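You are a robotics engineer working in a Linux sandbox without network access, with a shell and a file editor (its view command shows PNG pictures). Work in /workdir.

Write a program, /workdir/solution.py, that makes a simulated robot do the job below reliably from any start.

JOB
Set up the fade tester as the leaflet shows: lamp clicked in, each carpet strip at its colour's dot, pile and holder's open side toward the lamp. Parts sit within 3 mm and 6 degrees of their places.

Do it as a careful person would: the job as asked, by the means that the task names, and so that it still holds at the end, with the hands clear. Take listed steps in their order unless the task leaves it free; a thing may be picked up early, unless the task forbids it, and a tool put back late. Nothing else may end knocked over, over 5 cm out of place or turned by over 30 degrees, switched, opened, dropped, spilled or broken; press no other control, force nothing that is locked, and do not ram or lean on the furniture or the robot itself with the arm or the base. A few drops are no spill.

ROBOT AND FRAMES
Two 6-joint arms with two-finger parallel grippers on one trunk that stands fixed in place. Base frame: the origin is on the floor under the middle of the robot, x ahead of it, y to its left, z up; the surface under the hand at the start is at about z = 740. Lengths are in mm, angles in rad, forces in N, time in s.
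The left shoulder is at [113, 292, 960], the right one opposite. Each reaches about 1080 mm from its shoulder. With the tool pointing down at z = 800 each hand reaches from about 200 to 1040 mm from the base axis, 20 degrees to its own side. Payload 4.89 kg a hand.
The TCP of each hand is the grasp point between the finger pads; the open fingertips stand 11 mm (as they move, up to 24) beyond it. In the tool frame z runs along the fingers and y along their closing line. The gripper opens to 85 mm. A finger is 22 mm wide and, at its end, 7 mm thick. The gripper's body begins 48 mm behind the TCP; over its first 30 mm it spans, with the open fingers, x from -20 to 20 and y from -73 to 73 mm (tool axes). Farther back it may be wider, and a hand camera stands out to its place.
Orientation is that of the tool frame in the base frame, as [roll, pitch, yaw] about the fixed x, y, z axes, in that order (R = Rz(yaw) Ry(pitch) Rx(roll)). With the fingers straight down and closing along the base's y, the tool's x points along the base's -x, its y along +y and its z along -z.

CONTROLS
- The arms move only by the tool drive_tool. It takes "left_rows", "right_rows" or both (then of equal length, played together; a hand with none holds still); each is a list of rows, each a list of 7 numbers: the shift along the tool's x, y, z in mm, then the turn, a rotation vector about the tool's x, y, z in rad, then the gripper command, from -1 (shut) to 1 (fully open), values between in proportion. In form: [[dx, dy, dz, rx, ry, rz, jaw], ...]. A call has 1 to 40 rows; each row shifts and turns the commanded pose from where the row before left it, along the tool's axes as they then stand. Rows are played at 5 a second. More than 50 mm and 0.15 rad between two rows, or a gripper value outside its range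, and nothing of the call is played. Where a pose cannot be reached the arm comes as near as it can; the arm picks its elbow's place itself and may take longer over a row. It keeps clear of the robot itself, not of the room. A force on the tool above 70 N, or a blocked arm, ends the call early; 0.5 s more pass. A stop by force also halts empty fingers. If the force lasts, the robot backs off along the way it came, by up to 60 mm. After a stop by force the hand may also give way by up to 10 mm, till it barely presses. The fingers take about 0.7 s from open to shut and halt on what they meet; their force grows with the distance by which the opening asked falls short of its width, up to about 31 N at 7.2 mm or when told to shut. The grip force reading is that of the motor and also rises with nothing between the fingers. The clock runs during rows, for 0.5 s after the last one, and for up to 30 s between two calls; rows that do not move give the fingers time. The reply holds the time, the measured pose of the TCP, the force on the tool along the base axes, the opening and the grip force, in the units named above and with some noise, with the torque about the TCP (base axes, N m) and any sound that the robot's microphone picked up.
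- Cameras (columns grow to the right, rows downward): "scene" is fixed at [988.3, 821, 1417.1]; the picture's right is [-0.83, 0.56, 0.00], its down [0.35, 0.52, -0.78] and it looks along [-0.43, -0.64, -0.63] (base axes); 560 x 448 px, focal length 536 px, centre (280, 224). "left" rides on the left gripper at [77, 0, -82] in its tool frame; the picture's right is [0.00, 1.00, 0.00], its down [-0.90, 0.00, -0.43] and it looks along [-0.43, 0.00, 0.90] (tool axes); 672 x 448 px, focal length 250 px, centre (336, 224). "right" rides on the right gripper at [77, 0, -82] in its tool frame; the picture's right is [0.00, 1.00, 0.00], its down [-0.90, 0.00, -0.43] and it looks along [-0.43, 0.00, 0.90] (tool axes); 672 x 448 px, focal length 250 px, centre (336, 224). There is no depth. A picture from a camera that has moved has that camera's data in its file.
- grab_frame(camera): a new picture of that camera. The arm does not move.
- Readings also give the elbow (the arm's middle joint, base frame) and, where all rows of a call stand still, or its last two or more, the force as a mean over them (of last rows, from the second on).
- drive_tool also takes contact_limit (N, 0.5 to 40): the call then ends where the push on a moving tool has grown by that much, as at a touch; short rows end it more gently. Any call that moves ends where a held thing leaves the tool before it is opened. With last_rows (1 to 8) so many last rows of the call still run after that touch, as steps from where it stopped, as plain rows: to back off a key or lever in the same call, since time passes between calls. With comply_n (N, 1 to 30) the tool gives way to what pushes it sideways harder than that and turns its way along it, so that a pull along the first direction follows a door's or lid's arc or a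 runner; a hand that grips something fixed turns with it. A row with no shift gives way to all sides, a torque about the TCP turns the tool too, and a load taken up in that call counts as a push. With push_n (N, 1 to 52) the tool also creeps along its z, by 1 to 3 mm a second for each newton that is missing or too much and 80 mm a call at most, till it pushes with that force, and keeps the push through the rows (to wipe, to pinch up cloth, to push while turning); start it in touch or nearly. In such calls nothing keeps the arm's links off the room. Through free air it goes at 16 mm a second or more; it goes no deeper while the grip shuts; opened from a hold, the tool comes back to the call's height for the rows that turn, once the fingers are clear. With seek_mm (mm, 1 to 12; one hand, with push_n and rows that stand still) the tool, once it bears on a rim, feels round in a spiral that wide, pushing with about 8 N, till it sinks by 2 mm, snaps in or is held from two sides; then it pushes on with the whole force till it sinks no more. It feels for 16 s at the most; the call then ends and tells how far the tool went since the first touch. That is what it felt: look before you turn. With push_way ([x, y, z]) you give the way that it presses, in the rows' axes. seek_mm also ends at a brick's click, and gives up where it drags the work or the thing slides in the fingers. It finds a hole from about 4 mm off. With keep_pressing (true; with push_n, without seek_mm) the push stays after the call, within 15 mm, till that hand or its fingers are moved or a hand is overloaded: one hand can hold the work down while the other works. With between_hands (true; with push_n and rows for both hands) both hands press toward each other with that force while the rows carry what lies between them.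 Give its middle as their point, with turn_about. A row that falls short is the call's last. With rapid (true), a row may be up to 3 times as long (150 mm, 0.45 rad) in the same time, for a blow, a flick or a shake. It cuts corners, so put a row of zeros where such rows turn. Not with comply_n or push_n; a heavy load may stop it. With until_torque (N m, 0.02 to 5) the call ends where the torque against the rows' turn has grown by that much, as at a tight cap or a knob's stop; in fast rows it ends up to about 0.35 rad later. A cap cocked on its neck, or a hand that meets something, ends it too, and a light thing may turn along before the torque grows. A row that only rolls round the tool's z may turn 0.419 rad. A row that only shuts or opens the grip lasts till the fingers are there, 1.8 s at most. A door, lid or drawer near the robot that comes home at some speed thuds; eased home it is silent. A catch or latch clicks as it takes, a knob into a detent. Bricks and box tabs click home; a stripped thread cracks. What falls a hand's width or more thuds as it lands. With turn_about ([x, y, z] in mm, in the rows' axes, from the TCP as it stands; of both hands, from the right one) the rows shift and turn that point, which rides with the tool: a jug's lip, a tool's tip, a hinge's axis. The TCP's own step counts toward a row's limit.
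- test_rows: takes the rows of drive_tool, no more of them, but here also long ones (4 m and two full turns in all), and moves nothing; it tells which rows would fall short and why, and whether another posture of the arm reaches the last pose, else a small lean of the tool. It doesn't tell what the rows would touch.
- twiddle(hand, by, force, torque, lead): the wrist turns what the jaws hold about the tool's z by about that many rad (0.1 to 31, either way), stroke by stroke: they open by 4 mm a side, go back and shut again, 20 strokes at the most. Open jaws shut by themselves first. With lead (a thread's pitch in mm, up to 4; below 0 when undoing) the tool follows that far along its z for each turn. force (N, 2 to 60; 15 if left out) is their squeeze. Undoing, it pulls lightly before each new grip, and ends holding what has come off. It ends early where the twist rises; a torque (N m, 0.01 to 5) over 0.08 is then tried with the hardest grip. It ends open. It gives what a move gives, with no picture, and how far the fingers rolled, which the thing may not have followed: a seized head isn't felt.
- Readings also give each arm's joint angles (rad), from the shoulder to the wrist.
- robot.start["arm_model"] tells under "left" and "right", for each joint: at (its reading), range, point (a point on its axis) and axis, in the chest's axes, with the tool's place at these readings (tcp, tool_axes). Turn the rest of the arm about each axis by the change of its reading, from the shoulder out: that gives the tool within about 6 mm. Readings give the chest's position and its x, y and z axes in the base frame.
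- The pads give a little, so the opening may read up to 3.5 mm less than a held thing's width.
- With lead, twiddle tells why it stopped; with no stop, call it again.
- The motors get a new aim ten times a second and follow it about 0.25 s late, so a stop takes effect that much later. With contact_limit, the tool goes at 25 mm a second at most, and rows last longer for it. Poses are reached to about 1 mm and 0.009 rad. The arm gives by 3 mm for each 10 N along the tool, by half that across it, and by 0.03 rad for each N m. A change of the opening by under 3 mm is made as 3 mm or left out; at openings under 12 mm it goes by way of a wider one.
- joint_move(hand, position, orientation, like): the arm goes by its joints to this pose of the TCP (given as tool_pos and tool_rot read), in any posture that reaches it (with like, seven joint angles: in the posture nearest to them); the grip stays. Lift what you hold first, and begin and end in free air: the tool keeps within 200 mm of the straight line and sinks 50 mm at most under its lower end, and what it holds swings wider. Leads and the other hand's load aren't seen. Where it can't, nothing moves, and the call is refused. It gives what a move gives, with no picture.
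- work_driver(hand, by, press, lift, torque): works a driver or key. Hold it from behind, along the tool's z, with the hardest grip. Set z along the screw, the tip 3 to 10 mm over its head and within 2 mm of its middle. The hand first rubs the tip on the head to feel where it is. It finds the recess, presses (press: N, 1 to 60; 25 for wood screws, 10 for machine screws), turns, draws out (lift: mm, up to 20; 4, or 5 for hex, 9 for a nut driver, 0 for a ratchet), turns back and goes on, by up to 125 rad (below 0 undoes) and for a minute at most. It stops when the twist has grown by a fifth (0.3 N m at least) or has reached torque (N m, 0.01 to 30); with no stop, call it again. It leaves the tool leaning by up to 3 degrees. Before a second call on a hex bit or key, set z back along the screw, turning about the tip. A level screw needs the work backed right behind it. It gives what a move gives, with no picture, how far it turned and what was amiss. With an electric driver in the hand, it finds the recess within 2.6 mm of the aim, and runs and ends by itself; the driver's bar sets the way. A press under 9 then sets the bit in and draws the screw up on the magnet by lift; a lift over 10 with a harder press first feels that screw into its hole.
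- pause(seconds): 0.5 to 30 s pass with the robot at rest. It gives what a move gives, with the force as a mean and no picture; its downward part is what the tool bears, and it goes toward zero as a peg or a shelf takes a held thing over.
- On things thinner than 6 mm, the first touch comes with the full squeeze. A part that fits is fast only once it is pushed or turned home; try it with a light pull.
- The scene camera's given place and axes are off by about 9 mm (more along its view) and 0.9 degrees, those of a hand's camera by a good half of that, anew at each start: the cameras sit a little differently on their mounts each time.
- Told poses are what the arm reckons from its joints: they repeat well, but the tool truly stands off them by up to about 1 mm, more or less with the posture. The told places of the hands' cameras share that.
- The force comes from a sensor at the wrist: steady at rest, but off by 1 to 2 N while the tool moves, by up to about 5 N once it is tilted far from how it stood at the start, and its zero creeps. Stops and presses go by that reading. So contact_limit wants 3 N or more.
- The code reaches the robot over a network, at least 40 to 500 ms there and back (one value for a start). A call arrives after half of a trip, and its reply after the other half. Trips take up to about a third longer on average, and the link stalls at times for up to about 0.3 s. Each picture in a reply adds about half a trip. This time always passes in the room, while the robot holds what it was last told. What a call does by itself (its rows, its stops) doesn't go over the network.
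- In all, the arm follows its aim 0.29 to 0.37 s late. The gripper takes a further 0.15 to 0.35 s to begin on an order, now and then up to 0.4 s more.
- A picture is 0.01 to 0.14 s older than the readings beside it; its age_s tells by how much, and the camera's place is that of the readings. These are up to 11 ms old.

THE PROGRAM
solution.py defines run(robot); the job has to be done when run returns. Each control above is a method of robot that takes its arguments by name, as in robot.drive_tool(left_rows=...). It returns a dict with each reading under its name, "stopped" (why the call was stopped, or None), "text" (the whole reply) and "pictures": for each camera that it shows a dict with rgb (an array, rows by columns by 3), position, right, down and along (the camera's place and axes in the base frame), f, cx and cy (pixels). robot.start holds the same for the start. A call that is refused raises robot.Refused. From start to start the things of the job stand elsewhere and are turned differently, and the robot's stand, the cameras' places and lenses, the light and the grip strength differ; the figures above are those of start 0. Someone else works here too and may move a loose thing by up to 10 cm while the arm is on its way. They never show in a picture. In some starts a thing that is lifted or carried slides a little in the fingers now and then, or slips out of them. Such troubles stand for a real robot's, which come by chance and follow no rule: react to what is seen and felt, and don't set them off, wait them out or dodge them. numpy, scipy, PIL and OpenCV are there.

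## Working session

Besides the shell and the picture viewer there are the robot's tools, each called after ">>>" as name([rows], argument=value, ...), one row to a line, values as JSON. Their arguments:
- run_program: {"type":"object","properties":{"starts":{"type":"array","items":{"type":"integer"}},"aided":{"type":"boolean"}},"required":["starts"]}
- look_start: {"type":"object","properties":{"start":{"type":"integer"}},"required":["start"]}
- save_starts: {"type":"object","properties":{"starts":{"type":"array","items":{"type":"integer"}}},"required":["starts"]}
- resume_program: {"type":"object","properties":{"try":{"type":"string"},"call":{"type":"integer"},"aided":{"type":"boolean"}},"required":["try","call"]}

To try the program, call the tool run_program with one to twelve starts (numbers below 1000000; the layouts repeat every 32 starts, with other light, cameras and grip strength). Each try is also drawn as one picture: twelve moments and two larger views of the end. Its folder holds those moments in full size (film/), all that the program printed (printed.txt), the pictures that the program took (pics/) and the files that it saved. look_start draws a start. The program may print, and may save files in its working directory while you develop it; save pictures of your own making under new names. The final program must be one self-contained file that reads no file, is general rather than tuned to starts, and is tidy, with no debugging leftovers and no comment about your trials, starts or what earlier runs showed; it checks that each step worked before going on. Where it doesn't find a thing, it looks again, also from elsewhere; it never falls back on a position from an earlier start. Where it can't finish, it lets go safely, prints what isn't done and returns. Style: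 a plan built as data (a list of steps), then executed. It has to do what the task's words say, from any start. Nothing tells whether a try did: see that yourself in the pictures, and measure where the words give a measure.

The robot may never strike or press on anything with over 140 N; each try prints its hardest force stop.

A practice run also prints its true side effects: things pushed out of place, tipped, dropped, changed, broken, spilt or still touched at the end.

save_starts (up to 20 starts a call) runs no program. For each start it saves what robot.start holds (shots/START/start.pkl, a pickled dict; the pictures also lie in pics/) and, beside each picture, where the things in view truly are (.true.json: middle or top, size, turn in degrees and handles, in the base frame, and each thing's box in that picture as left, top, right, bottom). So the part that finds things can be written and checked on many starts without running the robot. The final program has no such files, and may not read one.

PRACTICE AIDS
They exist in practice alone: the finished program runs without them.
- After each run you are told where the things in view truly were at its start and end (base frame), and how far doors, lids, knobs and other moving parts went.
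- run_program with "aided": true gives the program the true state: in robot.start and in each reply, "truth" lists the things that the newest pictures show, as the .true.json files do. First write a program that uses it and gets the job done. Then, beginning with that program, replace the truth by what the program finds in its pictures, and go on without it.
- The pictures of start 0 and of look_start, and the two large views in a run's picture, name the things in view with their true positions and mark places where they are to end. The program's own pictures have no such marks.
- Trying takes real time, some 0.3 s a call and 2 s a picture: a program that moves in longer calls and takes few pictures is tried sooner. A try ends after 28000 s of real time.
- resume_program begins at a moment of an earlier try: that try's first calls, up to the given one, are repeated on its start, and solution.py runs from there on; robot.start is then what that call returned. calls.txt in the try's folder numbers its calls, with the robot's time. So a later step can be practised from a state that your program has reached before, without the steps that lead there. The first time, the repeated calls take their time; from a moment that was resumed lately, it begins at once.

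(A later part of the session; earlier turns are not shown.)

```bash
cd /workdir; cat src/e_arm.py src/f_room.py
```

```text
# ---------------------------------------------------------------- the arms

class Trouble(Exception):
    """A step went wrong; it may be tried again."""


class Surprise(Trouble):
    """A step went wrong through no fault of the chosen grip."""


class Stuck(Exception):
    """The job cannot be finished."""


def pointing_down(position, yaw, lean=0.0):
    """A tool pose with its camera toward yaw, leaning by lean toward the camera's side."""
    out = heading(yaw)
    return frame(position, np.column_stack([out, cross(-UP, out), -UP]) @ spin((0, -lean, 0)))


def way_out(tool):
    """The steepest way up along which the open fingers leave what is between them."""
    return unit(UP - tool[2, 1] * tool[:3, 1])


class Arm:
    """One arm: where it can reach, and the calls that move it."""

    def __init__(self, robot, hand, on_reply):
        self.robot, self.hand, self.on_reply = robot, hand, on_reply
        model = robot.start["arm_model"][hand]
        points, axes = np.array(model["point"]), np.array(model["axis"])
        self.base = points[0] + robot.start["chest position"]
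        self.offset = (points[5] - points[0]) @ axes[1]
        self.upper, self.fore = (np.linalg.norm(cross(points[b] - points[a], axes[1]))
                                 for a, b in ((1, 3), (3, 4)))
        self.wrist = abs((points[6] - points[5]) @ axes[5])
        self.tool_length = abs((model["tcp"] - points[5]) @ axes[6])
        self.roll_limit = model["range"][6][1] - 0.06
        self.bias, self.drift, self.eyes = np.zeros(3), np.zeros(3), []
        self.held, self.grip, self.grasp = None, None, None
        self.busy, self.shunned = False, []
        self.read(robot.start)
        self.aim = self.pose.copy()
        self.jaw = 1.0

    def read(self, reply):
        turn = Rotation.from_euler("xyz", reply[self.hand + "_tool_rot"]).as_matrix()
        self.pose = frame(self.bias + self.drift + reply[self.hand + "_tool_pos"], turn)
        self.gap = reply[self.hand + "_finger_gap"]
        self.force = np.array(reply[self.hand + "_contact_force"])
        if self.held:
            self.held.pose = self.pose @ self.grip

    def correct(self, shift):
        """Shift the arm's reckoning so that it agrees with the other arm's."""
        self.bias = self.bias + shift
        self.pose, self.aim = shifted(self.pose, shift), shifted(self.aim, shift)

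    def agree(self, eye):
        """Shift the tool's reckoning so that it agrees with the told place of its camera."""
        self.eyes.append(carry(inverse(self.pose), eye + self.drift))
        shift = eye - carry(self.pose, np.mean(self.eyes, 0))
        self.drift = self.drift + shift
        self.pose, self.aim = shifted(self.pose, shift), shifted(self.aim, shift)
        if self.held:
            self.held.pose = self.pose @ self.grip

    def _wrist(self, position, along):
        """The wrist's middle, the normal of the arm's plane and the tool's x at no roll."""
        middle = position - self.tool_length * along
        away = middle - self.base
        share = self.offset / max(math.hypot(away[0], away[1]), abs(self.offset) + 1e-3)
        normal = heading(math.atan2(away[1], away[0]) - math.asin(share) + math.pi / 2)
        return middle, normal, unit(cross(normal, along))

    def roll(self, pose):
        zero = self._wrist(pose[:3, 3], pose[:3, 2])[2]
        return math.atan2(cross(zero, pose[:3, 0]) @ pose[:3, 2], zero @ pose[:3, 0])

    def posture(self, pose):
        """The elbow's bend and the arm as balls (x, y, z, radius) for a tool pose; None if out of reach."""
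        middle, normal, zero = self._wrist(pose[:3, 3], pose[:3, 2])
        knuckle = middle + self.wrist * zero
        end = knuckle - self.offset * normal
        out = cross(normal, UP)
        ahead, above = (end - self.base) @ out, end[2] - self.base[2]
        cosine = (ahead ** 2 + above ** 2 - self.upper ** 2 - self.fore ** 2) / (2 * self.upper * self.fore)
        if not math.cos(2.76) < cosine < math.cos(0.22) or ahead < 60:
            return None
        if abs(self.roll(pose)) > self.roll_limit or abs(normal @ pose[:3, 2]) > 0.8:
            return None
        bend = math.acos(cosine)
        lift = math.atan2(ahead, above) - math.atan2(self.fore * math.sin(bend), self.upper + self.fore * cosine)
        elbow = self.base + self.upper * (math.sin(lift) * out + math.cos(lift) * UP)
        wrist = [middle - 15 * pose[:3, 2], middle + 50 * zero, knuckle + 15 * zero, (knuckle + end) / 2]
        forearm = [end + share * (elbow - end) for share in (0, 0.15, 0.3, 0.45, 0.6, 0.8, 1)]
        radii = (50, 44, 50, 44, 60, 48, 48, 48, 50, 56, 70, 70)
        return bend, np.column_stack([[*wrist, *forearm, elbow + self.offset * normal], radii])

    def within_reach(self, pose, bend=0.4):
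        """The pose, drawn toward the arm's base till the elbow has a bend, and rolled off the wrist's stop."""
        for _ in range(30):
            roll = self.roll(pose)
            pose = pose @ turned(z=np.clip(roll, 0.01 - self.roll_limit, self.roll_limit - 0.01) - roll)
            posture = self.posture(pose)
            if (posture and posture[0] > bend) or apart(pose, frame(self.base)) < 500:
                break
            pose = shifted(pose, 20 * unit((self.base - pose[:3, 3]) * (1, 1, 0)))
        return pose

    @contextlib.contextmanager
    def trying(self, tool):
        """Note a tool pose at which the work fails, so that the next choice is another."""
        try:
            yield
        except Trouble as trouble:
            if not isinstance(trouble, Surprise):
                self.shunned.append(tool)
            raise

    def between(self, start, end, shares):
        """Poses on the straight way between two, rolling the way that the wrist allows."""
        first, last = self.roll(start), self.roll(end)
        poses = []
        for share in shares:
            position = start[:3, 3] + share * (end[:3, 3] - start[:3, 3])
            along = unit(start[:3, 2] + share * (end[:3, 2] - start[:3, 2]))
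            x = spin(along * (first + share * (last - first))) @ self._wrist(position, along)[2]
            poses.append(frame(position, np.column_stack([x, cross(along, x), along])))
        return poses

    def line(self, start, end, step=40.0, ease=True):
        """The poses of the rows from one pose to another."""
        count = max(1, math.ceil(np.linalg.norm(end[:3, 3] - start[:3, 3]) / step - 1e-6))
        while True:
            shares = np.arange(1, count + 1) / count
            if ease:
                shares = shares - 0.6 * np.sin(2 * math.pi * shares) / (2 * math.pi)
            poses = self.between(start, end, shares)
            pairs = list(zip([start] + poses, poses))
            shift = max(np.linalg.norm(b[:3, 3] - a[:3, 3]) for a, b in pairs)
            turn = max(np.linalg.norm(spin_of(a[:3, :3].T @ b[:3, :3])) for a, b in pairs)
            excess = max(shift / (step + 1e-3), turn / 0.145)
            if excess <= 1 or count > 400:
                return poses
            count = max(count + 1, int(count * min(excess, 40)))

    def play(self, poses, **options):
        """Drive through poses, one a row. Gives why the arm stopped early, or None."""
        for start in range(0, len(poses), 40):
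            some = poses[start:start + 40]
            steps = [inverse(a) @ b for a, b in zip([self.aim] + some, some)]
            rows = [[*map(float, step[:3, 3]), *map(float, spin_of(step[:3, :3])), self.jaw] for step in steps]
            reply = self.robot.drive_tool(**{self.hand + "_rows": rows}, **options)
            self.on_reply(reply)
            stopped = reply["stopped"]
            self.aim = (self.pose if stopped else some[-1]).copy()
            if self.held and ("left the tool" in (stopped or "") or self.gap < self.grasp.width - 8):
                part, self.held = self.held, None
                part.lose()
                raise Surprise(f"the {part.name} slipped out of the fingers")
            if stopped:
                return stopped
        return None

    def move(self, *waypoints, step=45.0):
        """Go through free air by straight lines."""
        poses = []
        for start, end in zip((self.aim, *waypoints), waypoints):
            poses += self.line(start, end, step)
        stopped = self.play(poses + poses[-1:])
        if stopped:
            raise Trouble(stopped)
        error = inverse(self.aim) @ self.pose
        error = np.concatenate([error[:3, 3], spin_of(error[:3, :3])])
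        self.aim = self.aim @ nudge(error * (0.3 if np.linalg.norm(error[:3]) < 1.5 else 1.0))
        if np.linalg.norm(error[:3]) > 10:
            raise Trouble(f"the {self.hand} arm fell short")

    def settle(self, goal, point):
        """Go to a near pose, and correct until a point of the tool frame is truly over its place."""
        self.move(goal, step=15)
        for enough in (0.55, 0.8, 0.8):
            miss = (carry(goal, point) - carry(self.pose, point)) * (1, 1, 0)
            if np.linalg.norm(miss) < enough:
                break
            self.play([shifted(self.aim, 0.7 * miss)] * 2)

    def feel(self, way, limit, step=2.0):
        """Move by way until something pushes back with limit newtons. True at such a touch."""
        start = self.aim.copy()
        stopped = self.play(self.line(start, shifted(start, way), step, ease=False), contact_limit=limit)
        if stopped and "as was asked" not in stopped:
            raise Trouble(stopped)
        if stopped:
            way = unit(np.asarray(way, float))
            self.aim = shifted(start, way * ((self.pose[:3, 3] - start[:3, 3]) @ way))
        elif np.linalg.norm(self.aim[:3, 3] - self.pose[:3, 3]) > 5 + 0.6 * limit:
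            self.aim = self.pose.copy()
            raise Trouble(f"the {self.hand} arm fell short")
        return bool(stopped)

    def open_to(self, gap):
        """Set the opening that the next rows ask for."""
        self.jaw = float(np.clip(gap / 42.7 - 1, -1, 1))

    def fingers(self, gap):
        self.open_to(gap)
        self.play([self.aim] * 4)

    def let_go(self):
        """Open the fingers a little wider than their last hold, and draw back."""
        self.held = None
        self.fingers(max(self.gap + 4, min(self.grasp.opening, self.grasp.width + 14)))
        self.busy = False
        self.move(self.within_reach(shifted(self.aim, 45 * way_out(self.aim)), 0.22), step=15)


# ---------------------------------------------------------------- keeping clear, choosing grips

@functools.lru_cache(maxsize=64)
def hand_balls(gap):
    """The gripper and its camera as balls (x, y, z, radius) in the tool frame."""
    tip, half = fingertip(gap), gap / 2
    balls = [(0, 0, -102, 39), (0, 0, -135, 42), (0, 0, -180, 44), (0, 0, -78, 30),
             (83, 0, -94, 31), (52, 0, -118, 24)]
    for side in (-1, 1):
        balls += [(x, side * (half + 3.5), tip - back, 4) for x in (-7, 0, 7) for back in (4, 12, 20, 28)]
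        balls += [(x, side * (half + out), tip - 1, 1) for x in (-10, 10) for out in (1, 6)]
        balls += [(x, side * (half + 9), tip - 39, 9) for x in (-5, 5)]
        balls += [(x, side * (half + 19), tip - 55, 13) for x in (-4, 4)]
        balls += [(x, side * (half + 2), tip - 54, 10) for x in (-10, 10)]
        balls += [(0, side * (half / 4 + 50), -75, 13), (0, side * (0.6 * half + 36), tip / 2 - 65, 12)]
        balls += [(0, side * 22, -70, 21), (0, side * 38, -84, 14)]
    return np.array(balls, float)


class Obstacles:
    """The table, some solids, each with its pose before it, and the other arm as balls."""

    def __init__(self, solids, balls=()):
        self.back = np.array([inverse(solid[0]) for solid in solids])
        self.sizes = np.array([solid[1:] for solid in solids], float)
        self.balls = balls

    def gaps(self, points):
        """How far points are from the nearest solid; below zero inside one."""
        local = points @ self.back[:, :3, :3].transpose(0, 2, 1) + self.back[:, None, :3, 3]
        over = np.abs(local[..., :2]) - self.sizes[:, None, :2]
        level = np.linalg.norm(np.maximum(over, 0), axis=2) + np.minimum(over.max(2), 0) - self.sizes[:, 2:3]
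        height = np.maximum(self.sizes[:, 3:4] - local[..., 2], local[..., 2] - self.sizes[:, 4:5])
        outside = np.hypot(np.maximum(level, 0), np.maximum(height, 0))
        return (outside + np.minimum(np.maximum(level, height), 0)).min(0)

    def clearance(self, arm, pose, balls):
        """The least room round an arm at a pose; far below zero where it cannot reach."""
        posture = arm.posture(pose)
        if posture is None:
            return -1e3
        points = np.vstack([carry(pose, balls[:, :3]), posture[1][:, :3]])
        radii = np.concatenate([balls[:, 3], posture[1][:, 3]])
        room = (np.minimum(self.gaps(points), points[:, 2] - TABLE + 2) - radii).min()
        if len(self.balls):
            others = np.linalg.norm(points[:, None] - self.balls[:, :3], axis=2) - self.balls[:, 3]
            room = min(room, (others.min(1) - radii).min() - 15)
        return float(room)


def route(arm, obstacles, balls, goal, middle, floor):
    """Waypoints from the arm's aim to goal that keep clear: up, across and down. None if none do.

    The way across keeps over floor where the arm reaches so high, and near middle if it must bend.
    """
    start = arm.aim
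    ends = [obstacles.clearance(arm, pose, balls) for pose in (start, goal)]
    need = [min(14.0, room - 1.5) for room in ends]
    if ends[1] < -5:
        return None

    def free(a, b, first, last):
        length = np.linalg.norm(b[:3, 3] - a[:3, 3]) + 110 * abs(arm.roll(b) - arm.roll(a))
        length += 200 * np.linalg.norm(b[:3, 2] - a[:3, 2])
        shares = np.linspace(0, 1, int(length // 18) + 3)[1:]
        wanted = np.minimum(14.0, np.minimum(first + 0.1 * length * shares, last + 0.1 * length * (1 - shares)))
        poses = arm.between(a, b, shares)
        return all(obstacles.clearance(arm, poses[i], balls) >= wanted[i]
                   for i in np.argsort(np.abs(shares - 0.5)))

    def rises(pose, room):
        found = [(0, pose, room)]
        for rise in (25, 50, 80, 115, 155, 200, 260):
            higher = shifted(pose, rise * UP)
            here = obstacles.clearance(arm, higher, balls)
            if here < min(room, 2.0) and (here < -100 or room >= 0):
                break
            found.append((rise, higher, min(14.0, here - 1.5)))
        best = max(entry[2] for entry in found)
        found = [entry for entry in found if entry[2] >= min(best, 6.0)]
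        return [entry for entry in found if entry[1][2, 3] >= floor] or found[::-1]

    starts, goals = rises(start, need[0]), rises(goal, need[1])
    pairs = sorted(((a, b) for a in starts for b in goals), key=lambda pair: pair[0][0] + pair[1][0])
    for (_, a, first), (_, b, last) in pairs:
        if free(a, b, first, last):
            return [a, b, goal]
    half = arm.between(start, goal, [0.5])[0]
    roll = arm.roll(half)
    for height in (0, 70, 150):
        for place in [half[:3, 3] - 120 * unit((half[:3, 3] - arm.base) * (1, 1, 0))] + \
                     [middle + 170 * heading(k * math.pi / 4) for k in range(8)]:
            position = np.array([*place[:2], max(start[2, 3], goal[2, 3], 940) + height])
            via = pointing_down(position, 0)
            via = via @ turned(z=roll - arm.roll(via))
            if obstacles.clearance(arm, via, balls) < 14:
                continue
            a = next((a for _, a, first in starts if free(a, via, first, 14)), None)
            b = next((b for _, b, last in goals if free(via, b, 14, last)), None)
            if a is not None and b is not None:
                return [a, via, b, goal]
    return None


class Grasp(namedtuple("Grasp", "cost tool twist width opening plain")):
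    """A way to hold a part.

    tool: the tool's pose in the part's frame; twist: how the closing fingers turn the part, where
    they come at it askew; plain: from above and little leant, so good for putting it in its seat.
    """

    @property
    def balls(self):
        return hand_balls(self.opening)

    def approach(self, pose):
        """The tool's pose round a part, before the fingers close."""
        return pose @ self.twist @ self.tool

    def fitted(self, kind, pose):
        """This grasp of a part in a pose, drawn back to keep the fingertips off the floor; or None."""
        tool = pose @ self.tool
        if tool[2, 2] > -0.42 or abs(tool[2, 1]) > 0.6 or (self.twist[0, 0] < 1 and abs(pose[2, 2]) < 0.99):
            return None
        tips = carry(tool, [(x, y, fingertip(self.width)) for x, y in rectangle(11, self.opening / 2 + 7)])
        short = max(0.0, kind.lowest(pose) + 1.5 - tips[:, 2].min())
        return self._replace(tool=inverse(pose) @ shifted(tool, short * way_out(tool))) if short < 14 else None


def pinch_point(kind, from_top, hold, yaw, lean):
    """Where the fingers pinch a part, in a frame that has the end they come from at the top."""
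    if kind is LID:
        hold = hold - 11 * abs(math.sin(lean)) if from_top else 9
    elif kind is LAMP and not from_top:
        hold += 10
    aside = 15 * heading(yaw) * math.copysign(1, lean) * (kind is HOLDER and abs(math.sin(yaw)) > 0.5)
    return (kind.height - hold) * UP + aside


@functools.lru_cache
def grasps(kind):
    """The ways to hold a part by one of its ends, the plainest first."""
    found = []
    ends = [(np.eye(4), kind.hold, 0)] + [(kind.flip(x=1), kind.hold, 4)] * (not kind.reversible)
    if kind.height > 60:
        ends += [(end, hold + 22, cost + 5) for end, hold, cost in ends]
    for (end, hold, end_cost), degrees in itertools.product(ends, [*range(-90, 91, 10), -55, -45, 45, 55]):
        from_top, lean = end[2, 2] > 0, math.radians(degrees)
        half_x, half_y, radius = kind.solids[-1 if from_top or kind is LAMP else 0][:3]
        closings = [(0, 2 * (half_y + radius), 0, 0)] + [(math.pi, 2 * half_y, 0, 3)] * (kind.turns == 1)
        askew = (0, -0.1, 0.1, -0.25, 0.25) if end_cost == 0 and abs(degrees) >= 30 and not kind.foot else (0,)
        closings += [(yaw, 2 * half_x, twist, 4 + 40 * abs(twist))
                     for yaw in (math.pi / 2, -math.pi / 2) for twist in askew if not kind.round]
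        for yaw, width, twist, closing_cost in closings:
            pinch = pinch_point(kind, from_top, hold, yaw, lean)
            tool = end @ pointing_down(pinch, yaw, lean) @ frame((0, 0, 9 - fingertip(width)))
            plain = end_cost == 0 and not twist and abs(degrees) <= (60 if kind is LAMP else 40)
            cost = end_cost + closing_cost + abs(degrees) / 5 + 0.5 * (degrees < 0)
            found += [Grasp(cost + extra, tool, frame(pinch) @ turned(z=twist) @ frame(-pinch), width,
                            min(85, round(width + margin + 12 * abs(twist))), plain)
                      for margin, extra in ((20, 0), (11, 3))]
    return sorted(found, key=lambda grasp: grasp.cost)


def tool_cost(arm, obstacles, tool, balls, rises):
    """How awkward it is to go down to a tool pose; infinite where it cannot be done."""
    if tool[2, 2] > -0.3:
        return math.inf
    room, out = 1e3, way_out(tool)
    for rise in rises:
        room = min(room, obstacles.clearance(arm, shifted(tool, rise * out), balls))
        if room < -3:
            return math.inf
    stretch = max(0.0, 0.6 - arm.posture(tool)[0])
    crowding = sum(weight * max(0.0, gap - room) for gap, weight in ((1, 6), (3, 2), (12, 0.35), (40, 0.03)))
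    failures = sum(np.linalg.norm(each[:3, 3] - tool[:3, 3]) < 15 and np.trace(each[:3, :3].T @ tool[:3, :3]) > 2.92
                   for each in arm.shunned)
    return crowding + 10 * failures + 0.3 * abs(arm.roll(tool)) + 6 * stretch + 10 * abs(tool[2, 1])


def cheapest(options):
    """Of entries that begin with a cost, the one with the least, or None if none is finite."""
    return min((entry for entry in options if entry[0] < math.inf), key=lambda entry: entry[0], default=None)
```

```bash
cd /workdir; cat src/g_scene.py
```

```text
# ---------------------------------------------------------------- what is on the table

# A place for a part: its pose in a fixture's frame (with no fixture, in the base frame), the
# heights over it at which the part's foot has to enter something, and the tester's slot.
Place = namedtuple("Place", "fixture pose gates slot")

STOCK = (LAMP, AMBER, CLEAR, LID) + (HOLDER, HOOD) * 4
SUPPORTS = {LID: CLEAR, STRIP: HOLDER, HOOD: STRIP}


def yaws(whole, step):
    return np.radians(np.arange(0, whole, step))


def variants(kind, places):
    """The places, and those of the tester and the stand also in each turn in which a part is alike."""
    return [place._replace(pose=pose) for place in places
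            for pose in (kind.alike(place.pose) if place.gates[0] else [place.pose])]


class Scene:
    """Where the fixtures and the parts are, as far as the pictures have shown it."""

    def __init__(self):
        self.fixtures, self.parts, self.dots = {}, [], []
        self.stand = self.area = None
        self.clicked = False

    @property
    def tester(self):
        return self.fixtures[TESTER]

    @property
    def lost(self):
        return [part for part in self.parts if part.lost]

    def seated(self, kind, slot):
        return next((part for part in self.parts if part.kind is kind and part.seated and part.slot == slot), None)

    def blockers(self, *without):
        """The things that may stand in a camera's way."""
        return ([(shape, pose) for shape, pose in self.fixtures.items() if shape not in without]
                + [(part.kind.shape, part.pose) for part in self.parts if not part.lost and part not in without])

    def solids(self, *without):
        solids = tester_solids(self.tester) + rack_solids(self.fixtures[RACK]) + leaflet_solids(self.fixtures[LEAFLET])
        solids += TRUNK
        if self.stand is not None:
            solids += stand_solids(self.stand)
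        return solids + [solid for part in self.parts if not part.lost and part not in without for solid in part.solids]

    def room(self, part, pose):
        """The gap between a part in a pose and all else but the table; below zero where they overlap."""
        points = carry(pose, np.vstack([part.kind.hull, part.kind.centre]))
        return float(Obstacles(self.solids(part)).gaps(points).min())

    # ------------------------------------------------------------ places

    def where(self, place):
        return place.pose if place.fixture is None else self.fixtures[place.fixture] @ place.pose

    def seat(self, kind, slot):
        pose = frame(kind.seat * UP)
        if slot is not None:
            pose = turned(z=slot * math.pi / 2) @ frame((SLOT_RADIUS, 0, 0)) @ pose
        return Place(TESTER, pose, [gate - kind.seat for gate in kind.gates], slot)

    def free_seats(self, part):
        """The seats that are ready for a part."""
        kind = part.kind
        slots = [None] if kind.round else [slot for slot in range(4) if part.colour in (None, self.dots[slot])]
        return [self.seat(kind, slot) for slot in slots if self.seated(kind, slot) in (None, part)
                and (kind not in SUPPORTS or self.seated(SUPPORTS[kind], slot))]

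    def stores(self, part):
        """The free places in the rack or the stand, for a part that is kept there."""
        places = []
        if part.kind is STRIP:
            places = [Place(RACK, standing(x, 0, yaw, STRIP.foot), [21.2], None)
                      for x in RACK_PLACES for yaw in (0, math.pi)]
        elif part.kind is LAMP and self.stand is not None:
            places = [Place(None, self.stand @ frame(LAMP.foot * UP), [12.0], None)]
        return [place for place in places
                if all(each is part or each.lost or apart(each.pose, self.where(place)) > 25 for each in self.parts)]

    def rests(self, part, lying=False):
        """Places to put a part down, upright or on its side."""
        kind, middle = part.kind, self.tester[:3, 3]
        if kind.foot and not lying:
            return self.stores(part)
        steps = np.arange(-400, 401, 20)
        spots = np.array([(middle[0] + x, middle[1] + y, TABLE + 10) for x in steps for y in steps])
        spots = spots[self.area.find_simplex(spots[:, :2]) >= 0]
        obstacles = Obstacles(self.solids(part))
        room = np.minimum(obstacles.gaps(spots), obstacles.gaps(spots + 90 * UP) - 25)
        merit = np.minimum(room, 75) - 0.15 * np.maximum(0, np.hypot(spots[:, 0], spots[:, 1]) - 680)
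        ups = kind.sides()[:2] if lying else [UP]
        places = []
        for _ in range(5):
            spot = spots[merit.argmax()]
            merit[np.linalg.norm(spots - spot, axis=1) < 70] = -1e3
            poses = [shifted(kind.resting(up, yaw), spot * (1, 1, 0)) for up in ups for yaw in yaws(360, 30)]
            places += [Place(None, pose, [0.0], None) for pose in poses if self.room(part, pose) > 12]
        return places

    # ------------------------------------------------------------ finding

    def take_stock(self, views):
        """Find the leaflet, the rack and the parts. False if the pictures do not show the first two."""
        plan = Plan(views, self.tester[:3, 3], 500)
        leaflet = find_fixture(plan, LEAFLET, [standing(0, 0, yaw) @ turned(x=LEAFLET_SLOPE) for yaw in yaws(360, 2)],
                               (5, 5, 5, 0.03, 0.03, 0.03), {0: (100, 3), 1: (6, 2)})
        rack = find_rack(plan)
        if leaflet is None or rack is None:
            return False
        self.fixtures.update({LEAFLET: leaflet, RACK: rack})
        self.find_strips(views)
        self.parts += [Part(kind, self.tester, lost=True) for kind in STOCK]
        found = []
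        for kind in dict.fromkeys(STOCK):
            poses = [kind.resting(UP, yaw, TABLE + kind.foot) for yaw in yaws(360 / (kind.turns or 360), 10)]
            lowest = TABLE + kind.foot + kind.height / 2
            for _, pose in plan.likeliest(kind.shape, poses, STOCK.count(kind) + 5, lowest=lowest):
                value, pose = fit_and_judge(views, Part(kind, pose), pose, self.blockers(), upright=True)
                found.append((value - kind.sure, kind, pose))
        for lead, kind, pose in sorted(found, key=lambda entry: -entry[0]):
            part = next((part for part in self.lost if part.kind is kind), None)
            if part and lead > 0 and self.room(part, pose) > 0:
                part.pose, part.lost = pose, False
                if kind is LAMP:
                    self.stand = standing(*pose[:2, 3])
        self.area = Delaunay([part.middle[:2] for part in self.parts] + list(carry(self.tester, 60 * np.eye(3))[:, :2]))
        return True

    def find_strips(self, views):
        self.parts = [Part(STRIP, self.fixtures[RACK] @ frame((x, 0, STRIP.foot))) for x in RACK_PLACES]
        for part in self.parts:
            value, part.pose = fit_and_judge(views, part, part.pose, self.blockers(part), upright=True)
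            part.lost = value < STRIP.sure - 0.06
        piles = {part: strip_colours(views, part.pose, self.blockers(part))[0] for part in self.parts if not part.lost}
        piles = {part: colours for part, colours in piles.items() if len(colours)}
        names = dict(zip(piles, name_hues([hue(colours) for colours in piles.values()])))
        others = [name for name in HUES if name not in names.values()]
        for part in self.parts:
            part.lost, part.colour = part not in names, names.get(part) or others.pop()

    def search(self, views, middle):
        """Look for the lost parts round a place: in their seats, at rest on any face, or leaning."""
        plan = Plan(views, middle, 240)
        if any(part.kind is STRIP for part in self.lost) and self.missing(views, RACK, self.fixtures[RACK], RACK):
            rack = find_rack(plan)
            self.fixtures[RACK] = self.fixtures[RACK] if rack is None else rack
        floors = [0.0] + [DECK - TABLE + rise for rise in (0, 12) if apart(frame(middle), self.tester) < 260]
        for part in self.lost:
            kind, blockers = part.kind, self.blockers(part)
            found = []
            for place in self.free_seats(part) + self.stores(part):
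                value, pose = fit_and_judge(views, part, self.where(place), blockers, upright=True)
                error = inverse(self.where(place)) @ pose
                if np.linalg.norm(error[:3, 3]) < 3:
                    home = place.fixture is TESTER and (kind.turns != 1 or error[0, 0] > 0)
                    found.append((value + 0.04, pose, place if home else None))
            flat = [UP] + [-UP] * (not kind.reversible) + kind.sides()
            for ups, free in ((flat, False), (slants(kind), True)):
                if max((entry[0] for entry in found), default=0) > kind.sure + 0.12:
                    break
                guesses = resting_guesses(plan, kind, ups, floors + [8.0] * (not free), 3 if free else 6)
                for guess in [guess for guess in guesses if self.room(part, guess) > -8][:10]:
                    value, pose = fit_and_judge(views, part, guess, blockers, free=free)
                    if self.at_rest(part, pose):
                        found.append((value - 0.04 * free, pose, None))
            value, pose, place = max(found, key=lambda entry: entry[0], default=(0, None, None))
            if value > kind.sure:
                part.confirmed = np.linalg.norm(carry(pose, kind.centre) - part.middle) < 3
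                part.pose, part.lost = pose, False
                if place and (kind is not LAMP or self.clicked):
                    part.seated, part.slot = True, place.slot

    def at_rest(self, part, pose):
        """Whether a part could lie so: inside nothing, and borne by the table or by something else."""
        room, over = self.room(part, pose), part.kind.lowest(pose) - TABLE
        flat = np.abs(pose[2, :3]).max() > 0.98 or (part.kind.round and abs(pose[2, 2]) < 0.2)
        return room > -4 and over > -3 and (room < 8 or (over < 3 and (flat or part.kind is LID)))

    def missing(self, views, shape, pose, thing):
        """Whether the pictures show a thing's place well, and the thing is not there."""
        blockers = self.blockers(thing)
        value, count = evidence(views, shape, pose, blockers)
        if value > 0.15 or count < 0.4 * len(shape.edges(np.array([200.0, 200.0, 400.0]))[0]):
            return False
        pose = refine(views, shape, pose, (2, 2, 1, 0, 0, 0.03), blockers)
        return evidence(views, shape, pose, blockers)[0] < 0.1

    def check(self, views, *without):
        """Mark the parts as lost that near pictures show to be gone."""
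        for part in self.parts:
            near = [view for view in views if np.linalg.norm(view.camera[:3, 3] - part.middle) < 380]
            if not (part.lost or part.confirmed or part in without) and self.missing(near, part.kind.shape, part.pose, part):
                part.lose()

    # ------------------------------------------------------------ measuring from near by

    def sight_fixture(self, view, shape):
        """Take a fixture's pose afresh from a picture; what is seated on it goes along."""
        before, blockers = self.fixtures[shape], self.blockers(shape)
        pose = sweep([view], shape, before, {0: (5, 1), 1: (5, 1), 2: (1, 1)}, blockers)
        pose = refine([view], shape, pose, (2, 2, 0.7, 0, 0, 0.004), blockers)
        if evidence([view], shape, pose, blockers)[0] < 0.22:
            return False
        self.move_fixture(shape, pose)
        return True

    def move_fixture(self, shape, pose):
        for part in self.parts:
            if part.seated and shape is TESTER:
                part.pose = pose @ inverse(self.tester) @ part.pose
        self.fixtures[shape] = pose

    def sight_loose(self, view, part):
        """Fit a loose part near where it was last seen. True if it is there, and the same way round."""
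        kind, blockers = part.kind, self.blockers(part)
        upright = part.pose[2, 2] > 0.99
        ranges = {0: (5, 0.7), 1: (5, 0.7)} if kind.round and upright else {0: (5, 1), 1: (5, 1), 5: (0.16, 0.04)}
        pose = sweep([view], kind.shape, part.pose, ranges, blockers, frame(part.middle))
        value, pose = fit_and_judge([view], part, pose, blockers, lead=0.04, upright=upright and not part.strayed)
        if value < 0.6 * kind.sure:
            part.lose()
            return False
        same = np.linalg.norm(spin_of(part.pose[:3, :3].T @ pose[:3, :3])) < 1
        part.pose = pose
        return same

    def aim_for(self, view, kind, place):
        """The pose in which a part has to go down, from what it goes into or onto."""
        target = self.where(place)
        support = self.seated(SUPPORTS.get(kind), place.slot) if place.fixture is TESTER else None
        if support is None:
            return target
        below = support.kind
        support.pose = refine([view], below.shape, support.pose, (1, 1, 0.3, 0.005, 0.01, 0.02), self.blockers(support))
        top = carry(support.pose, below.height * UP)
        turn = 0.0 if kind.round else wrap(2 * (yaw_of(support.pose) - yaw_of(target))) / 2
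        return standing(top[0], top[1], yaw_of(target) + turn, target[2, 3])

    def sight_put(self, view, part, place):
        """Check a part that has just been let go. True if it stands in its place."""
        kind, blockers, target = part.kind, self.blockers(part), self.where(place)
        pose = sweep([view], kind.shape, target, {0: (4, 1), 1: (4, 1)}, blockers)
        part.pose = refine([view], kind.shape, pose, (1, 1, 1, 0.005, 0.01, 0.03), blockers)
        error = inverse(target) @ part.pose
        near = np.linalg.norm(carry(error, kind.centre) - kind.centre) < 4 and error[2, 2] > math.cos(0.1)
        return near and evidence([view], kind.shape, part.pose, blockers)[0] > 0.7 * kind.sure
```

```bash
cd /workdir; cat src/h_job.py
```

```text
# ---------------------------------------------------------------- the job

# A step of the plan: what to do, with which kind of part, and at the dot of which colour.
Step = namedtuple("Step", "action kind colour", defaults=(None, None))
Way = namedtuple("Way", "cost arm part source grasp place")

PLAN = ([Step("fit", kind) for kind in (LAMP, AMBER, CLEAR, LID)]
        + [Step("fit", kind, colour) for kind in (HOLDER, STRIP, HOOD) for colour in HUES]
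        + [Step("inspect")])
TRIES = 24
OVERHEAD = TABLE + 310
SURVEY = {"right": [(-40, -170), (-230, -140), (-220, 50), (110, -90)],
          "left": [(130, 40), (130, 210), (0, 240), (-150, 200)]}
# Sideways offsets at which a part is offered to an opening; each round begins with a new look.
PROBES = [[radius * heading(math.radians(angle)) for radius, angle in offsets] for offsets in (
    [(0, 0), (1.2, 0), (1.2, 120), (1.2, 240)], [(0, 0), (1.2, 60), (1.2, 180), (1.2, 300)],
    [(2.4, angle) for angle in range(0, 360, 72)], [(2.4, angle) for angle in range(36, 360, 72)])]


def describe(step):
    if step.kind is None:
        return "the last look at the tester"
    return f"the {step.kind.name}" + (f" at the {step.colour} dot" if step.colour else "")


class Job:
    def __init__(self, robot):
        self.robot, self.scene = robot, Scene()
        self.arms = {hand: Arm(robot, hand, self.take_reply) for hand in HANDS}
        self.mounts = {name: np.eye(4) for name in robot.start["pictures"]}
        self.working = None
        self.inspected = False

    # ------------------------------------------------------------ senses

    def take_reply(self, reply):
        for arm in self.arms.values():
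            arm.read(reply)
            if arm.held and arm.held.kind is LAMP and any(
                    "heard" in line and ("snap" in line or "click" in line) for line in reply["text"].splitlines()):
                self.scene.clicked = True

    def look(self, arm):
        picture = self.robot.grab_frame(camera=arm.hand)["pictures"][arm.hand]
        arm.agree(arm.bias + picture["position"])
        view = View(arm.hand, picture, self.mounts, arm.pose, arm.gap)
        view.correct(arm.bias)
        return view

    def sight_held(self, arm, view):
        """Measure how the held part sits in the fingers: as gripped, slid along them, or tipped too."""
        part = arm.held
        shape, blockers = part.kind.shape, self.scene.blockers(part)
        top = frame(carry(part.pose, part.kind.height * UP), arm.pose[:3, :3])

        def fitted(pose, shift, tip):
            return refine([view], shape, pose, (shift, 0.5, shift, 0.004, tip, 0.01), blockers, top)
        firm = fitted(sweep([view], shape, part.pose, {0: (1.5, 0.5), 1: (1.5, 0.5)}, blockers, top), 0.6, 0.006)
        ranges = {0: (6, 0.5), 1: (1.5, 0.5), 2: (15, 0.5)}
        slid = fitted(sweep([view], shape, part.pose, ranges, blockers, top, stay=0.03), 1.0, 0.006)
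        ranges = {0: (4, 0.8), 2: (4, 0.8), 4: (0.35, 1.0 / part.kind.height)}
        tipped = fitted(sweep([view], shape, slid, ranges, blockers, top), 1.0, 0.02)
        merits = [evidence([view], shape, pose, blockers)[0] - doubt
                  for pose, doubt in ((firm, 0), (slid, 0.025), (tipped, 0.075))]
        part.pose = (firm, slid, tipped)[int(np.argmax(merits))]
        arm.grip = inverse(arm.pose) @ part.pose

    # ------------------------------------------------------------ getting about

    def other(self, arm):
        return next(each for each in self.arms.values() if each is not arm)

    def rest(self, arm):
        """Where an arm waits: drawn in, and high enough to be clear of all on the table."""
        side = math.copysign(1, arm.base[1])
        y = side * min(430.0, max(350.0, side * self.scene.tester[1, 3] + 330))
        return pointing_down((arm.base[0] + 320, max(y, -370.0), 1070), math.pi)

    def obstacles(self, arm, *without):
        other = self.other(arm)
        pose, balls = self.rest(other), hand_balls(85)
        balls = balls[balls[:, 3] > 12]
        hand = np.column_stack([carry(pose, balls[:, :3]), balls[:, 3]])
        return Obstacles(self.scene.solids(*without), np.vstack([hand, other.posture(pose)[1]]))

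    def use(self, arm):
        """Clear the other arm out of the way."""
        if self.working is not arm:
            self.park(self.other(arm))
            self.working = arm

    def park(self, arm):
        goal = self.rest(arm)
        if np.linalg.norm(arm.aim[:3, 3] - goal[:3, 3]) < 8:
            return
        if self.scene.parts:
            self.travel(arm, goal)
        else:
            arm.move(shifted(arm.aim, max(0.0, goal[2, 3] - arm.aim[2, 3]) * UP), goal)

    def travel(self, arm, goal):
        """Go to a pose by a free way. An empty hand keeps over the tallest part, wherever that may stand."""
        if arm.held:
            hull = carry(arm.grip, arm.held.kind.hull)
            balls, floor = np.vstack([hand_balls(arm.grasp.width), np.column_stack([hull, 0 * hull[:, 0]])]), TABLE
        else:
            balls = np.vstack([hand_balls(round(arm.gap)), hand_balls(round(42.7 * (arm.jaw + 1)))])
            floor = TABLE + CLEAR.height + 35
        way = route(arm, self.obstacles(arm, arm.held), balls, goal, self.scene.tester[:3, 3], floor)
        if way is None:
            raise Trouble(f"there is no free way for the {arm.hand} arm")
        arm.move(*[pose for before, pose in zip([arm.aim] + way, way) if not np.allclose(before, pose)] or [goal])

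    # ------------------------------------------------------------ looking round

    def look_from(self, arm, place, yaw=math.pi, lean=0.0):
        """A picture from as near to a place as the arm can reach, before the table is known."""
        arm.move(arm.within_reach(pointing_down(place, yaw, lean)), step=48)
        return self.look(arm)

    def survey(self, arm, spread):
        middle = self.scene.tester[:3, 3] * (1, 1, 0)
        return [self.look_from(arm, middle + (spread * x, spread * y, OVERHEAD), lean=0.25 * (x > 100))
                for x, y in SURVEY[arm.hand]]

    def calibrate_on_tester(self, arm):
        """Find the tester with a hand's camera and calibrate on it. Gives its pose and the pictures."""
        side = math.copysign(1, arm.base[1])
        for place in (self.scene.tester[:2, 3], (650, 100 * side), (480, -100 * side), (780, 300 * side)):
            place = np.array([*place, OVERHEAD])
            above = self.look_from(arm, place, math.atan2(*(arm.base - place)[1::-1]) + 1.3)
            score, rough = spot_tester(above, place, 300)
            if score < 0.4:
                continue
            middle = rough[:3, 3] * (1, 1, 0)
            back = math.atan2(*(arm.base - middle)[1::-1])
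            if apart(rough, arm.aim) > 20:
                arm.move(arm.within_reach(shifted(arm.aim, (middle - arm.aim[:3, 3]) * (1, 1, 0))))
            near = [self.look_from(arm, middle + 60 * lean * heading(back) + (DECK + 126) * UP, back + turn, lean)
                    for turn, lean in ((1.3, 0), (0, 0.3), (-1.3, 0))]
            arm.move(arm.within_reach(shifted(arm.aim, (OVERHEAD - arm.aim[2, 3]) * UP)), step=48)
            tester = first_calibration(near, middle)
            if tester is None or evidence(near, TESTER, tester)[0] < 0.35:
                continue
            if not self.scene.dots:
                self.scene.fixtures[TESTER] = tester
            views = near + [above] + self.survey(arm, 1.0)
            return calibrate(views, tester, (3, 2, 1.5, 1.5)), views
        raise Trouble("the tester cannot be found")

    def look_round(self):
        """Find the tester, calibrate both hand cameras on it, and find all else."""
        scene = self.scene
        start = [View(name, picture, self.mounts) for name, picture in self.robot.start["pictures"].items()]
        scene.fixtures[TESTER] = max((spot_tester(view, np.array([650, 0]), 400) for view in start),
                                     key=lambda found: found[0])[1]
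        views = []
        for arm in self.arms.values():
            self.use(arm)
            tester, seen = self.calibrate_on_tester(arm)
            if views:
                for each in (arm, *seen):
                    each.correct(scene.tester[:3, 3] - tester[:3, 3])
            else:
                scene.fixtures[TESTER], scene.dots = tester, dot_colours(seen, tester)
            views += seen
        for spread in (0.6, 1.25):
            if scene.take_stock(views):
                return
            views = []
            for arm in self.arms.values():
                self.use(arm)
                views += self.survey(arm, spread)
        if not scene.take_stock(views):
            raise Trouble("the leaflet or the rack cannot be found")

    def look_about(self, middle, twist=0.0):
        """Pictures of a place from up to four sides."""
        arm = min(self.arms.values(), key=lambda arm: apart(frame(middle), frame(arm.base)) - 120 * (arm is self.working))
        self.use(arm)
        arm.open_to(85)
        obstacles, views = self.obstacles(arm), []
        inward = unit((self.scene.tester[:3, 3] - middle) * (1, 1, 0))
        turns = (-2.2, -0.75, 0.75, 2.2)
        for turn in turns[::1 if arm.roll(arm.aim) > 0 else -1]:
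            yaw = math.atan2(*(arm.base - middle)[1::-1]) + turn + twist
            place = (middle + 35 * heading(yaw)) * (1, 1, 0)
            poses = [arm.within_reach(pointing_down(place + (TABLE + height) * UP + shift * inward, yaw))
                     for shift in (0, 60, 120) for height in (200, 250, 310)]
            pose = next((pose for pose in poses if obstacles.clearance(arm, pose, hand_balls(85)) > 30), None)
            if pose is not None:
                self.travel(arm, pose)
                views.append(self.look(arm))
        return views

    def find_lost(self):
        """Search for lost parts where they were last, then from other sides, then all over the table."""
        scene = self.scene
        while scene.lost:
            part, middle = scene.lost[0], scene.tester[:3, 3]
            last = part.middle
            around = [(middle + 250 * heading(angle), 0.0) for angle in yaws(360, 60)] + [(middle, 0.3)]
            for place, twist in [(last, 0.0), (last, 0.5)] + sorted(around, key=lambda entry: np.linalg.norm(entry[0] - last)):
                views = self.look_about(place, twist)
                if len(views) > 1:
                    scene.check(views)
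                    scene.search(views, place)
                if not part.lost:
                    break
            else:
                raise Stuck(f"the {part.name} cannot be found")

    # ------------------------------------------------------------ choosing

    def best_way(self, part, places, limit, plain):
        """The cheapest way under a limit to take a part to one of some places, or None."""
        kind, best = part.kind, None
        sources = kind.alike(part.pose)
        for arm in self.arms.values():
            obstacles = self.obstacles(arm, part)
            for grasp in grasps(kind):
                cost = grasp.cost + (arm is not self.working)
                if cost >= limit:
                    break
                if plain and not grasp.plain:
                    continue
                taking = cheapest((tool_cost(arm, obstacles, fitted.approach(source), fitted.balls, (0, 20, 45)), source, fitted)
                                  for source in sources for fitted in [grasp.fitted(kind, source)] if fitted)
                if taking is None or cost + taking[0] >= limit:
                    continue
                putting = self.best_place(arm, obstacles, taking[2].tool, grasp.balls, places)
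                if putting and cost + taking[0] + putting[0] < limit:
                    limit = cost + taking[0] + putting[0]
                    best = Way(limit, arm, part, *taking[1:], putting[1])
        return best

    def best_place(self, arm, obstacles, tool, balls, places):
        return cheapest((tool_cost(arm, obstacles, self.scene.where(place) @ tool, balls, (0, 20, 45, place.gates[0] + 28, place.gates[0] + 53)), place)
                        for place in places)

    def choose(self, parts, seat):
        """The best way to seat one of some parts, or else to put one down where it can be gripped anew."""
        kind, best, limit = parts[0].kind, None, 80
        choices = [(part, [seat], 0, True) for part in parts]
        choices += [(part, None, detour, False) for detour in (8, 25) for part in parts]
        for part, places, detour, plain in choices:
            if plain or limit > detour + 6:
                places = variants(kind, places or self.scene.rests(part, lying=detour > 8))
                way = self.best_way(part, places, min(limit - detour, 30 if plain else 60), plain)
                if way:
                    best, limit = way, way.cost + detour
        if best is None:
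            raise Trouble(f"there is no way to take the {parts[0].name}")
        return best

    # ------------------------------------------------------------ taking and putting

    def take(self, arm, part, grasp):
        """Grip a loose part and lift it."""
        self.use(arm)
        arm.grasp = grasp
        arm.open_to(grasp.opening)
        tool = grasp.approach(part.pose)
        self.travel(arm, shifted(tool, 45 * way_out(tool)))
        view = self.look(arm)
        if not self.scene.sight_loose(view, part):
            raise Surprise(f"the {part.name} is not as it was")
        self.scene.check([view], part)
        if self.scene.lost:
            raise Surprise(f"the {self.scene.lost[0].name} is not where it was")
        tool = grasp.approach(part.pose)
        arm.settle(shifted(tool, 36 * way_out(tool)), (0, 0, 10))
        arm.busy = True
        if arm.feel(-36 * way_out(tool), 5, step=5):
            if np.linalg.norm(arm.aim[:3, 3] - tool[:3, 3]) > 4:
                part.lose()
                raise Trouble(f"the fingers met something at the {part.name}")
            arm.move(shifted(arm.aim, way_out(tool)))
        arm.fingers(0)
        if not -5 < arm.gap - grasp.width < 2.5:
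            part.lose()
            raise Trouble(f"the fingers missed the {part.name}")
        offset = (inverse(arm.pose) @ tool)[:3, 3]
        arm.held, arm.grip = part, shifted(inverse(grasp.tool), offset * (1, 0, 1))
        part.confirmed = False
        arm.move(shifted(arm.aim, 30 * UP), step=12)

    def put(self, arm, place):
        """Bring the held part to a place, through each of its gates, let it go and check it."""
        scene, part = self.scene, arm.held
        self.travel(arm, shifted(scene.where(place), (place.gates[0] + 28) * UP) @ inverse(arm.grip))
        for gate, then in zip(place.gates, [gate + 12 for gate in place.gates[1:]] + [-8]):
            self.enter(arm, place, gate, then)
        if part.kind is LAMP and place.fixture is TESTER:
            self.click(arm)
        arm.let_go()
        view = self.look(arm)
        if place.fixture:
            scene.sight_fixture(view, place.fixture)
        if not scene.sight_put(view, part, place):
            part.lose()
            raise Trouble(f"the {part.name} did not stay in its place")
        part.seated, part.slot = place.fixture is TESTER, place.slot

    def enter(self, arm, place, gate, then):
        """Offer the held part to the opening at the height gate, and go on down to then, or home."""
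        scene, part = self.scene, arm.held

        def height():
            return part.pose[2, 3] - scene.where(place)[2, 3]

        for offsets in PROBES:
            view = self.look(arm)
            self.sight_held(arm, view)
            if place.fixture and not scene.sight_fixture(view, place.fixture):
                raise Trouble(f"the place for the {part.name} is not where it was")
            target = scene.aim_for(view, part.kind, place)
            home = shifted(target, max(then, 0) * UP) @ inverse(arm.grip)
            if self.obstacles(arm, part).clearance(arm, home, hand_balls(arm.grasp.width)) < -5:
                raise Trouble(f"the {part.name} has slid too far in the fingers")
            hover = gate + 4
            for offset in offsets:
                goal = shifted(target, offset) @ inverse(arm.grip)
                if height() > hover + 6:
                    arm.move(shifted(goal, height() * UP), step=15)
                    if arm.feel((hover + 1 - height()) * UP, 5, step=4):
                        hover = height() + 4
                arm.settle(shifted(goal, hover * UP), arm.grip[:3, 3])
                touched = arm.feel((max(then, gate - 5) - height()) * UP, 4, step=1.5)
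                if not touched and gate - 5 > then:
                    touched = arm.feel((then - height()) * UP, 6, step=3 if gate - then > 25 else 1.5)
                if (not touched and then > 0) or (then < 0 and self.bottom_out(arm, gate, height)):
                    return
                hover = max(hover, height() + 3)
                arm.move(shifted(arm.aim, (hover - height()) * UP), step=12)
        raise Trouble(f"the {part.name} does not go in")

    def bottom_out(self, arm, gate, height):
        """Whether the held part is right down. One that is in, but seems to stick, is looked at and pressed."""
        if not gate:
            return height() < 12
        if abs(height()) > 2.2 and height() < gate - 4:
            self.sight_held(arm, self.look(arm))
            if height() > 2.2:
                arm.feel(-(height() + 8) * UP, 12, step=1.5)
        return height() < min(gate / 2, 8)

    def click(self, arm):
        """Press the lamp home. It is in once it snaps, or holds against a light pull."""
        start = arm.aim.copy()
        for _ in range(3):
            if not self.scene.clicked:
                arm.feel(-6 * UP, 25, step=0.7)
        arm.move(start, step=4)
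        if not self.scene.clicked and not arm.feel(7 * UP, 3, step=0.7):
            raise Trouble("the lamp does not click in")
        self.scene.clicked = True

    def free_hand(self):
        """After a mishap: put down what the hand holds, or open it and draw it back."""
        arm = self.working
        if arm.held:
            part, tool = arm.held, inverse(arm.grip)
            places = variants(part.kind, self.scene.rests(part) + self.scene.rests(part, lying=True))
            found = self.best_place(arm, self.obstacles(arm, part), tool, arm.grasp.balls, places)
            if found is None:
                raise Stuck(f"there is nowhere to put down the {part.name}")
            with arm.trying(self.scene.where(found[1]) @ tool):
                self.put(arm, found[1])
        elif arm.busy:
            arm.let_go()

    # ------------------------------------------------------------ the steps

    def slot(self, step):
        return self.scene.dots.index(step.colour) if step.colour else None

    def done(self, step):
        if step.kind is None:
            return self.inspected and not self.scene.lost
        return bool(self.scene.dots) and self.scene.seated(step.kind, self.slot(step)) is not None

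    def fit(self, step):
        """Take a part toward its seat; all the way, unless it needs a new grip."""
        self.inspected = False
        parts = [part for part in self.scene.parts
                 if part.kind is step.kind and not part.seated and part.colour in (None, step.colour)]
        way = self.choose(parts, self.scene.seat(step.kind, self.slot(step)))
        way.part.pose = way.source
        with way.arm.trying(way.grasp.approach(way.source)):
            self.take(way.arm, way.part, way.grasp)
        with way.arm.trying(self.scene.where(way.place) @ way.grasp.tool):
            self.put(way.arm, way.place)

    def inspect(self, _):
        """Look from all sides that every part is still in its place."""
        self.scene.check(self.look_about(self.scene.tester[:3, 3]))
        self.inspected = True

    def carry_out(self, plan):
        """Do the first step that is not done, again and again; a mishap may undo one."""
        tries = Counter()
        while not all(map(self.done, plan)):
            step = next(step for step in plan if not self.done(step))
            tries[step] += 1
            if tries[step] > TRIES:
                raise Stuck(f"{describe(step)} failed {TRIES} times")
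            try:
                self.free_hand()
                if self.scene.lost:
                    self.find_lost()
                elif not self.done(step):
                    getattr(self, step.action)(step)
            except Trouble as trouble:
                print(f"At {describe(step)}: {trouble}.")

    def withdraw(self):
        """Leave both hands empty and clear of the table."""
        arm = self.working
        for action in (self.free_hand, self.let_down, lambda: self.park(arm)) if arm else ():
            try:
                action()
            except (Trouble, Stuck, self.robot.Refused) as trouble:
                print(f"While withdrawing: {trouble}.")

    def let_down(self):
        """As a last resort, lower a held part till it bears on something, and let it go there."""
        arm = self.working
        if arm.held:
            arm.held.lose()
            arm.feel((TABLE - 10 - arm.held.kind.lowest(arm.held.pose)) * UP, 5, step=4)
        if arm.busy:
            arm.let_go()


def run(robot):
    job = Job(robot)
    try:
        job.look_round()
        job.carry_out(PLAN)
    except (Trouble, Stuck, robot.Refused) as trouble:
        print(f"Stopped: {trouble}.")
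    job.withdraw()
    left = [describe(step) for step in PLAN if not job.done(step)]
    print("Not done: " + "; ".join(left) + "." if left else "The fade tester is set up.")
```

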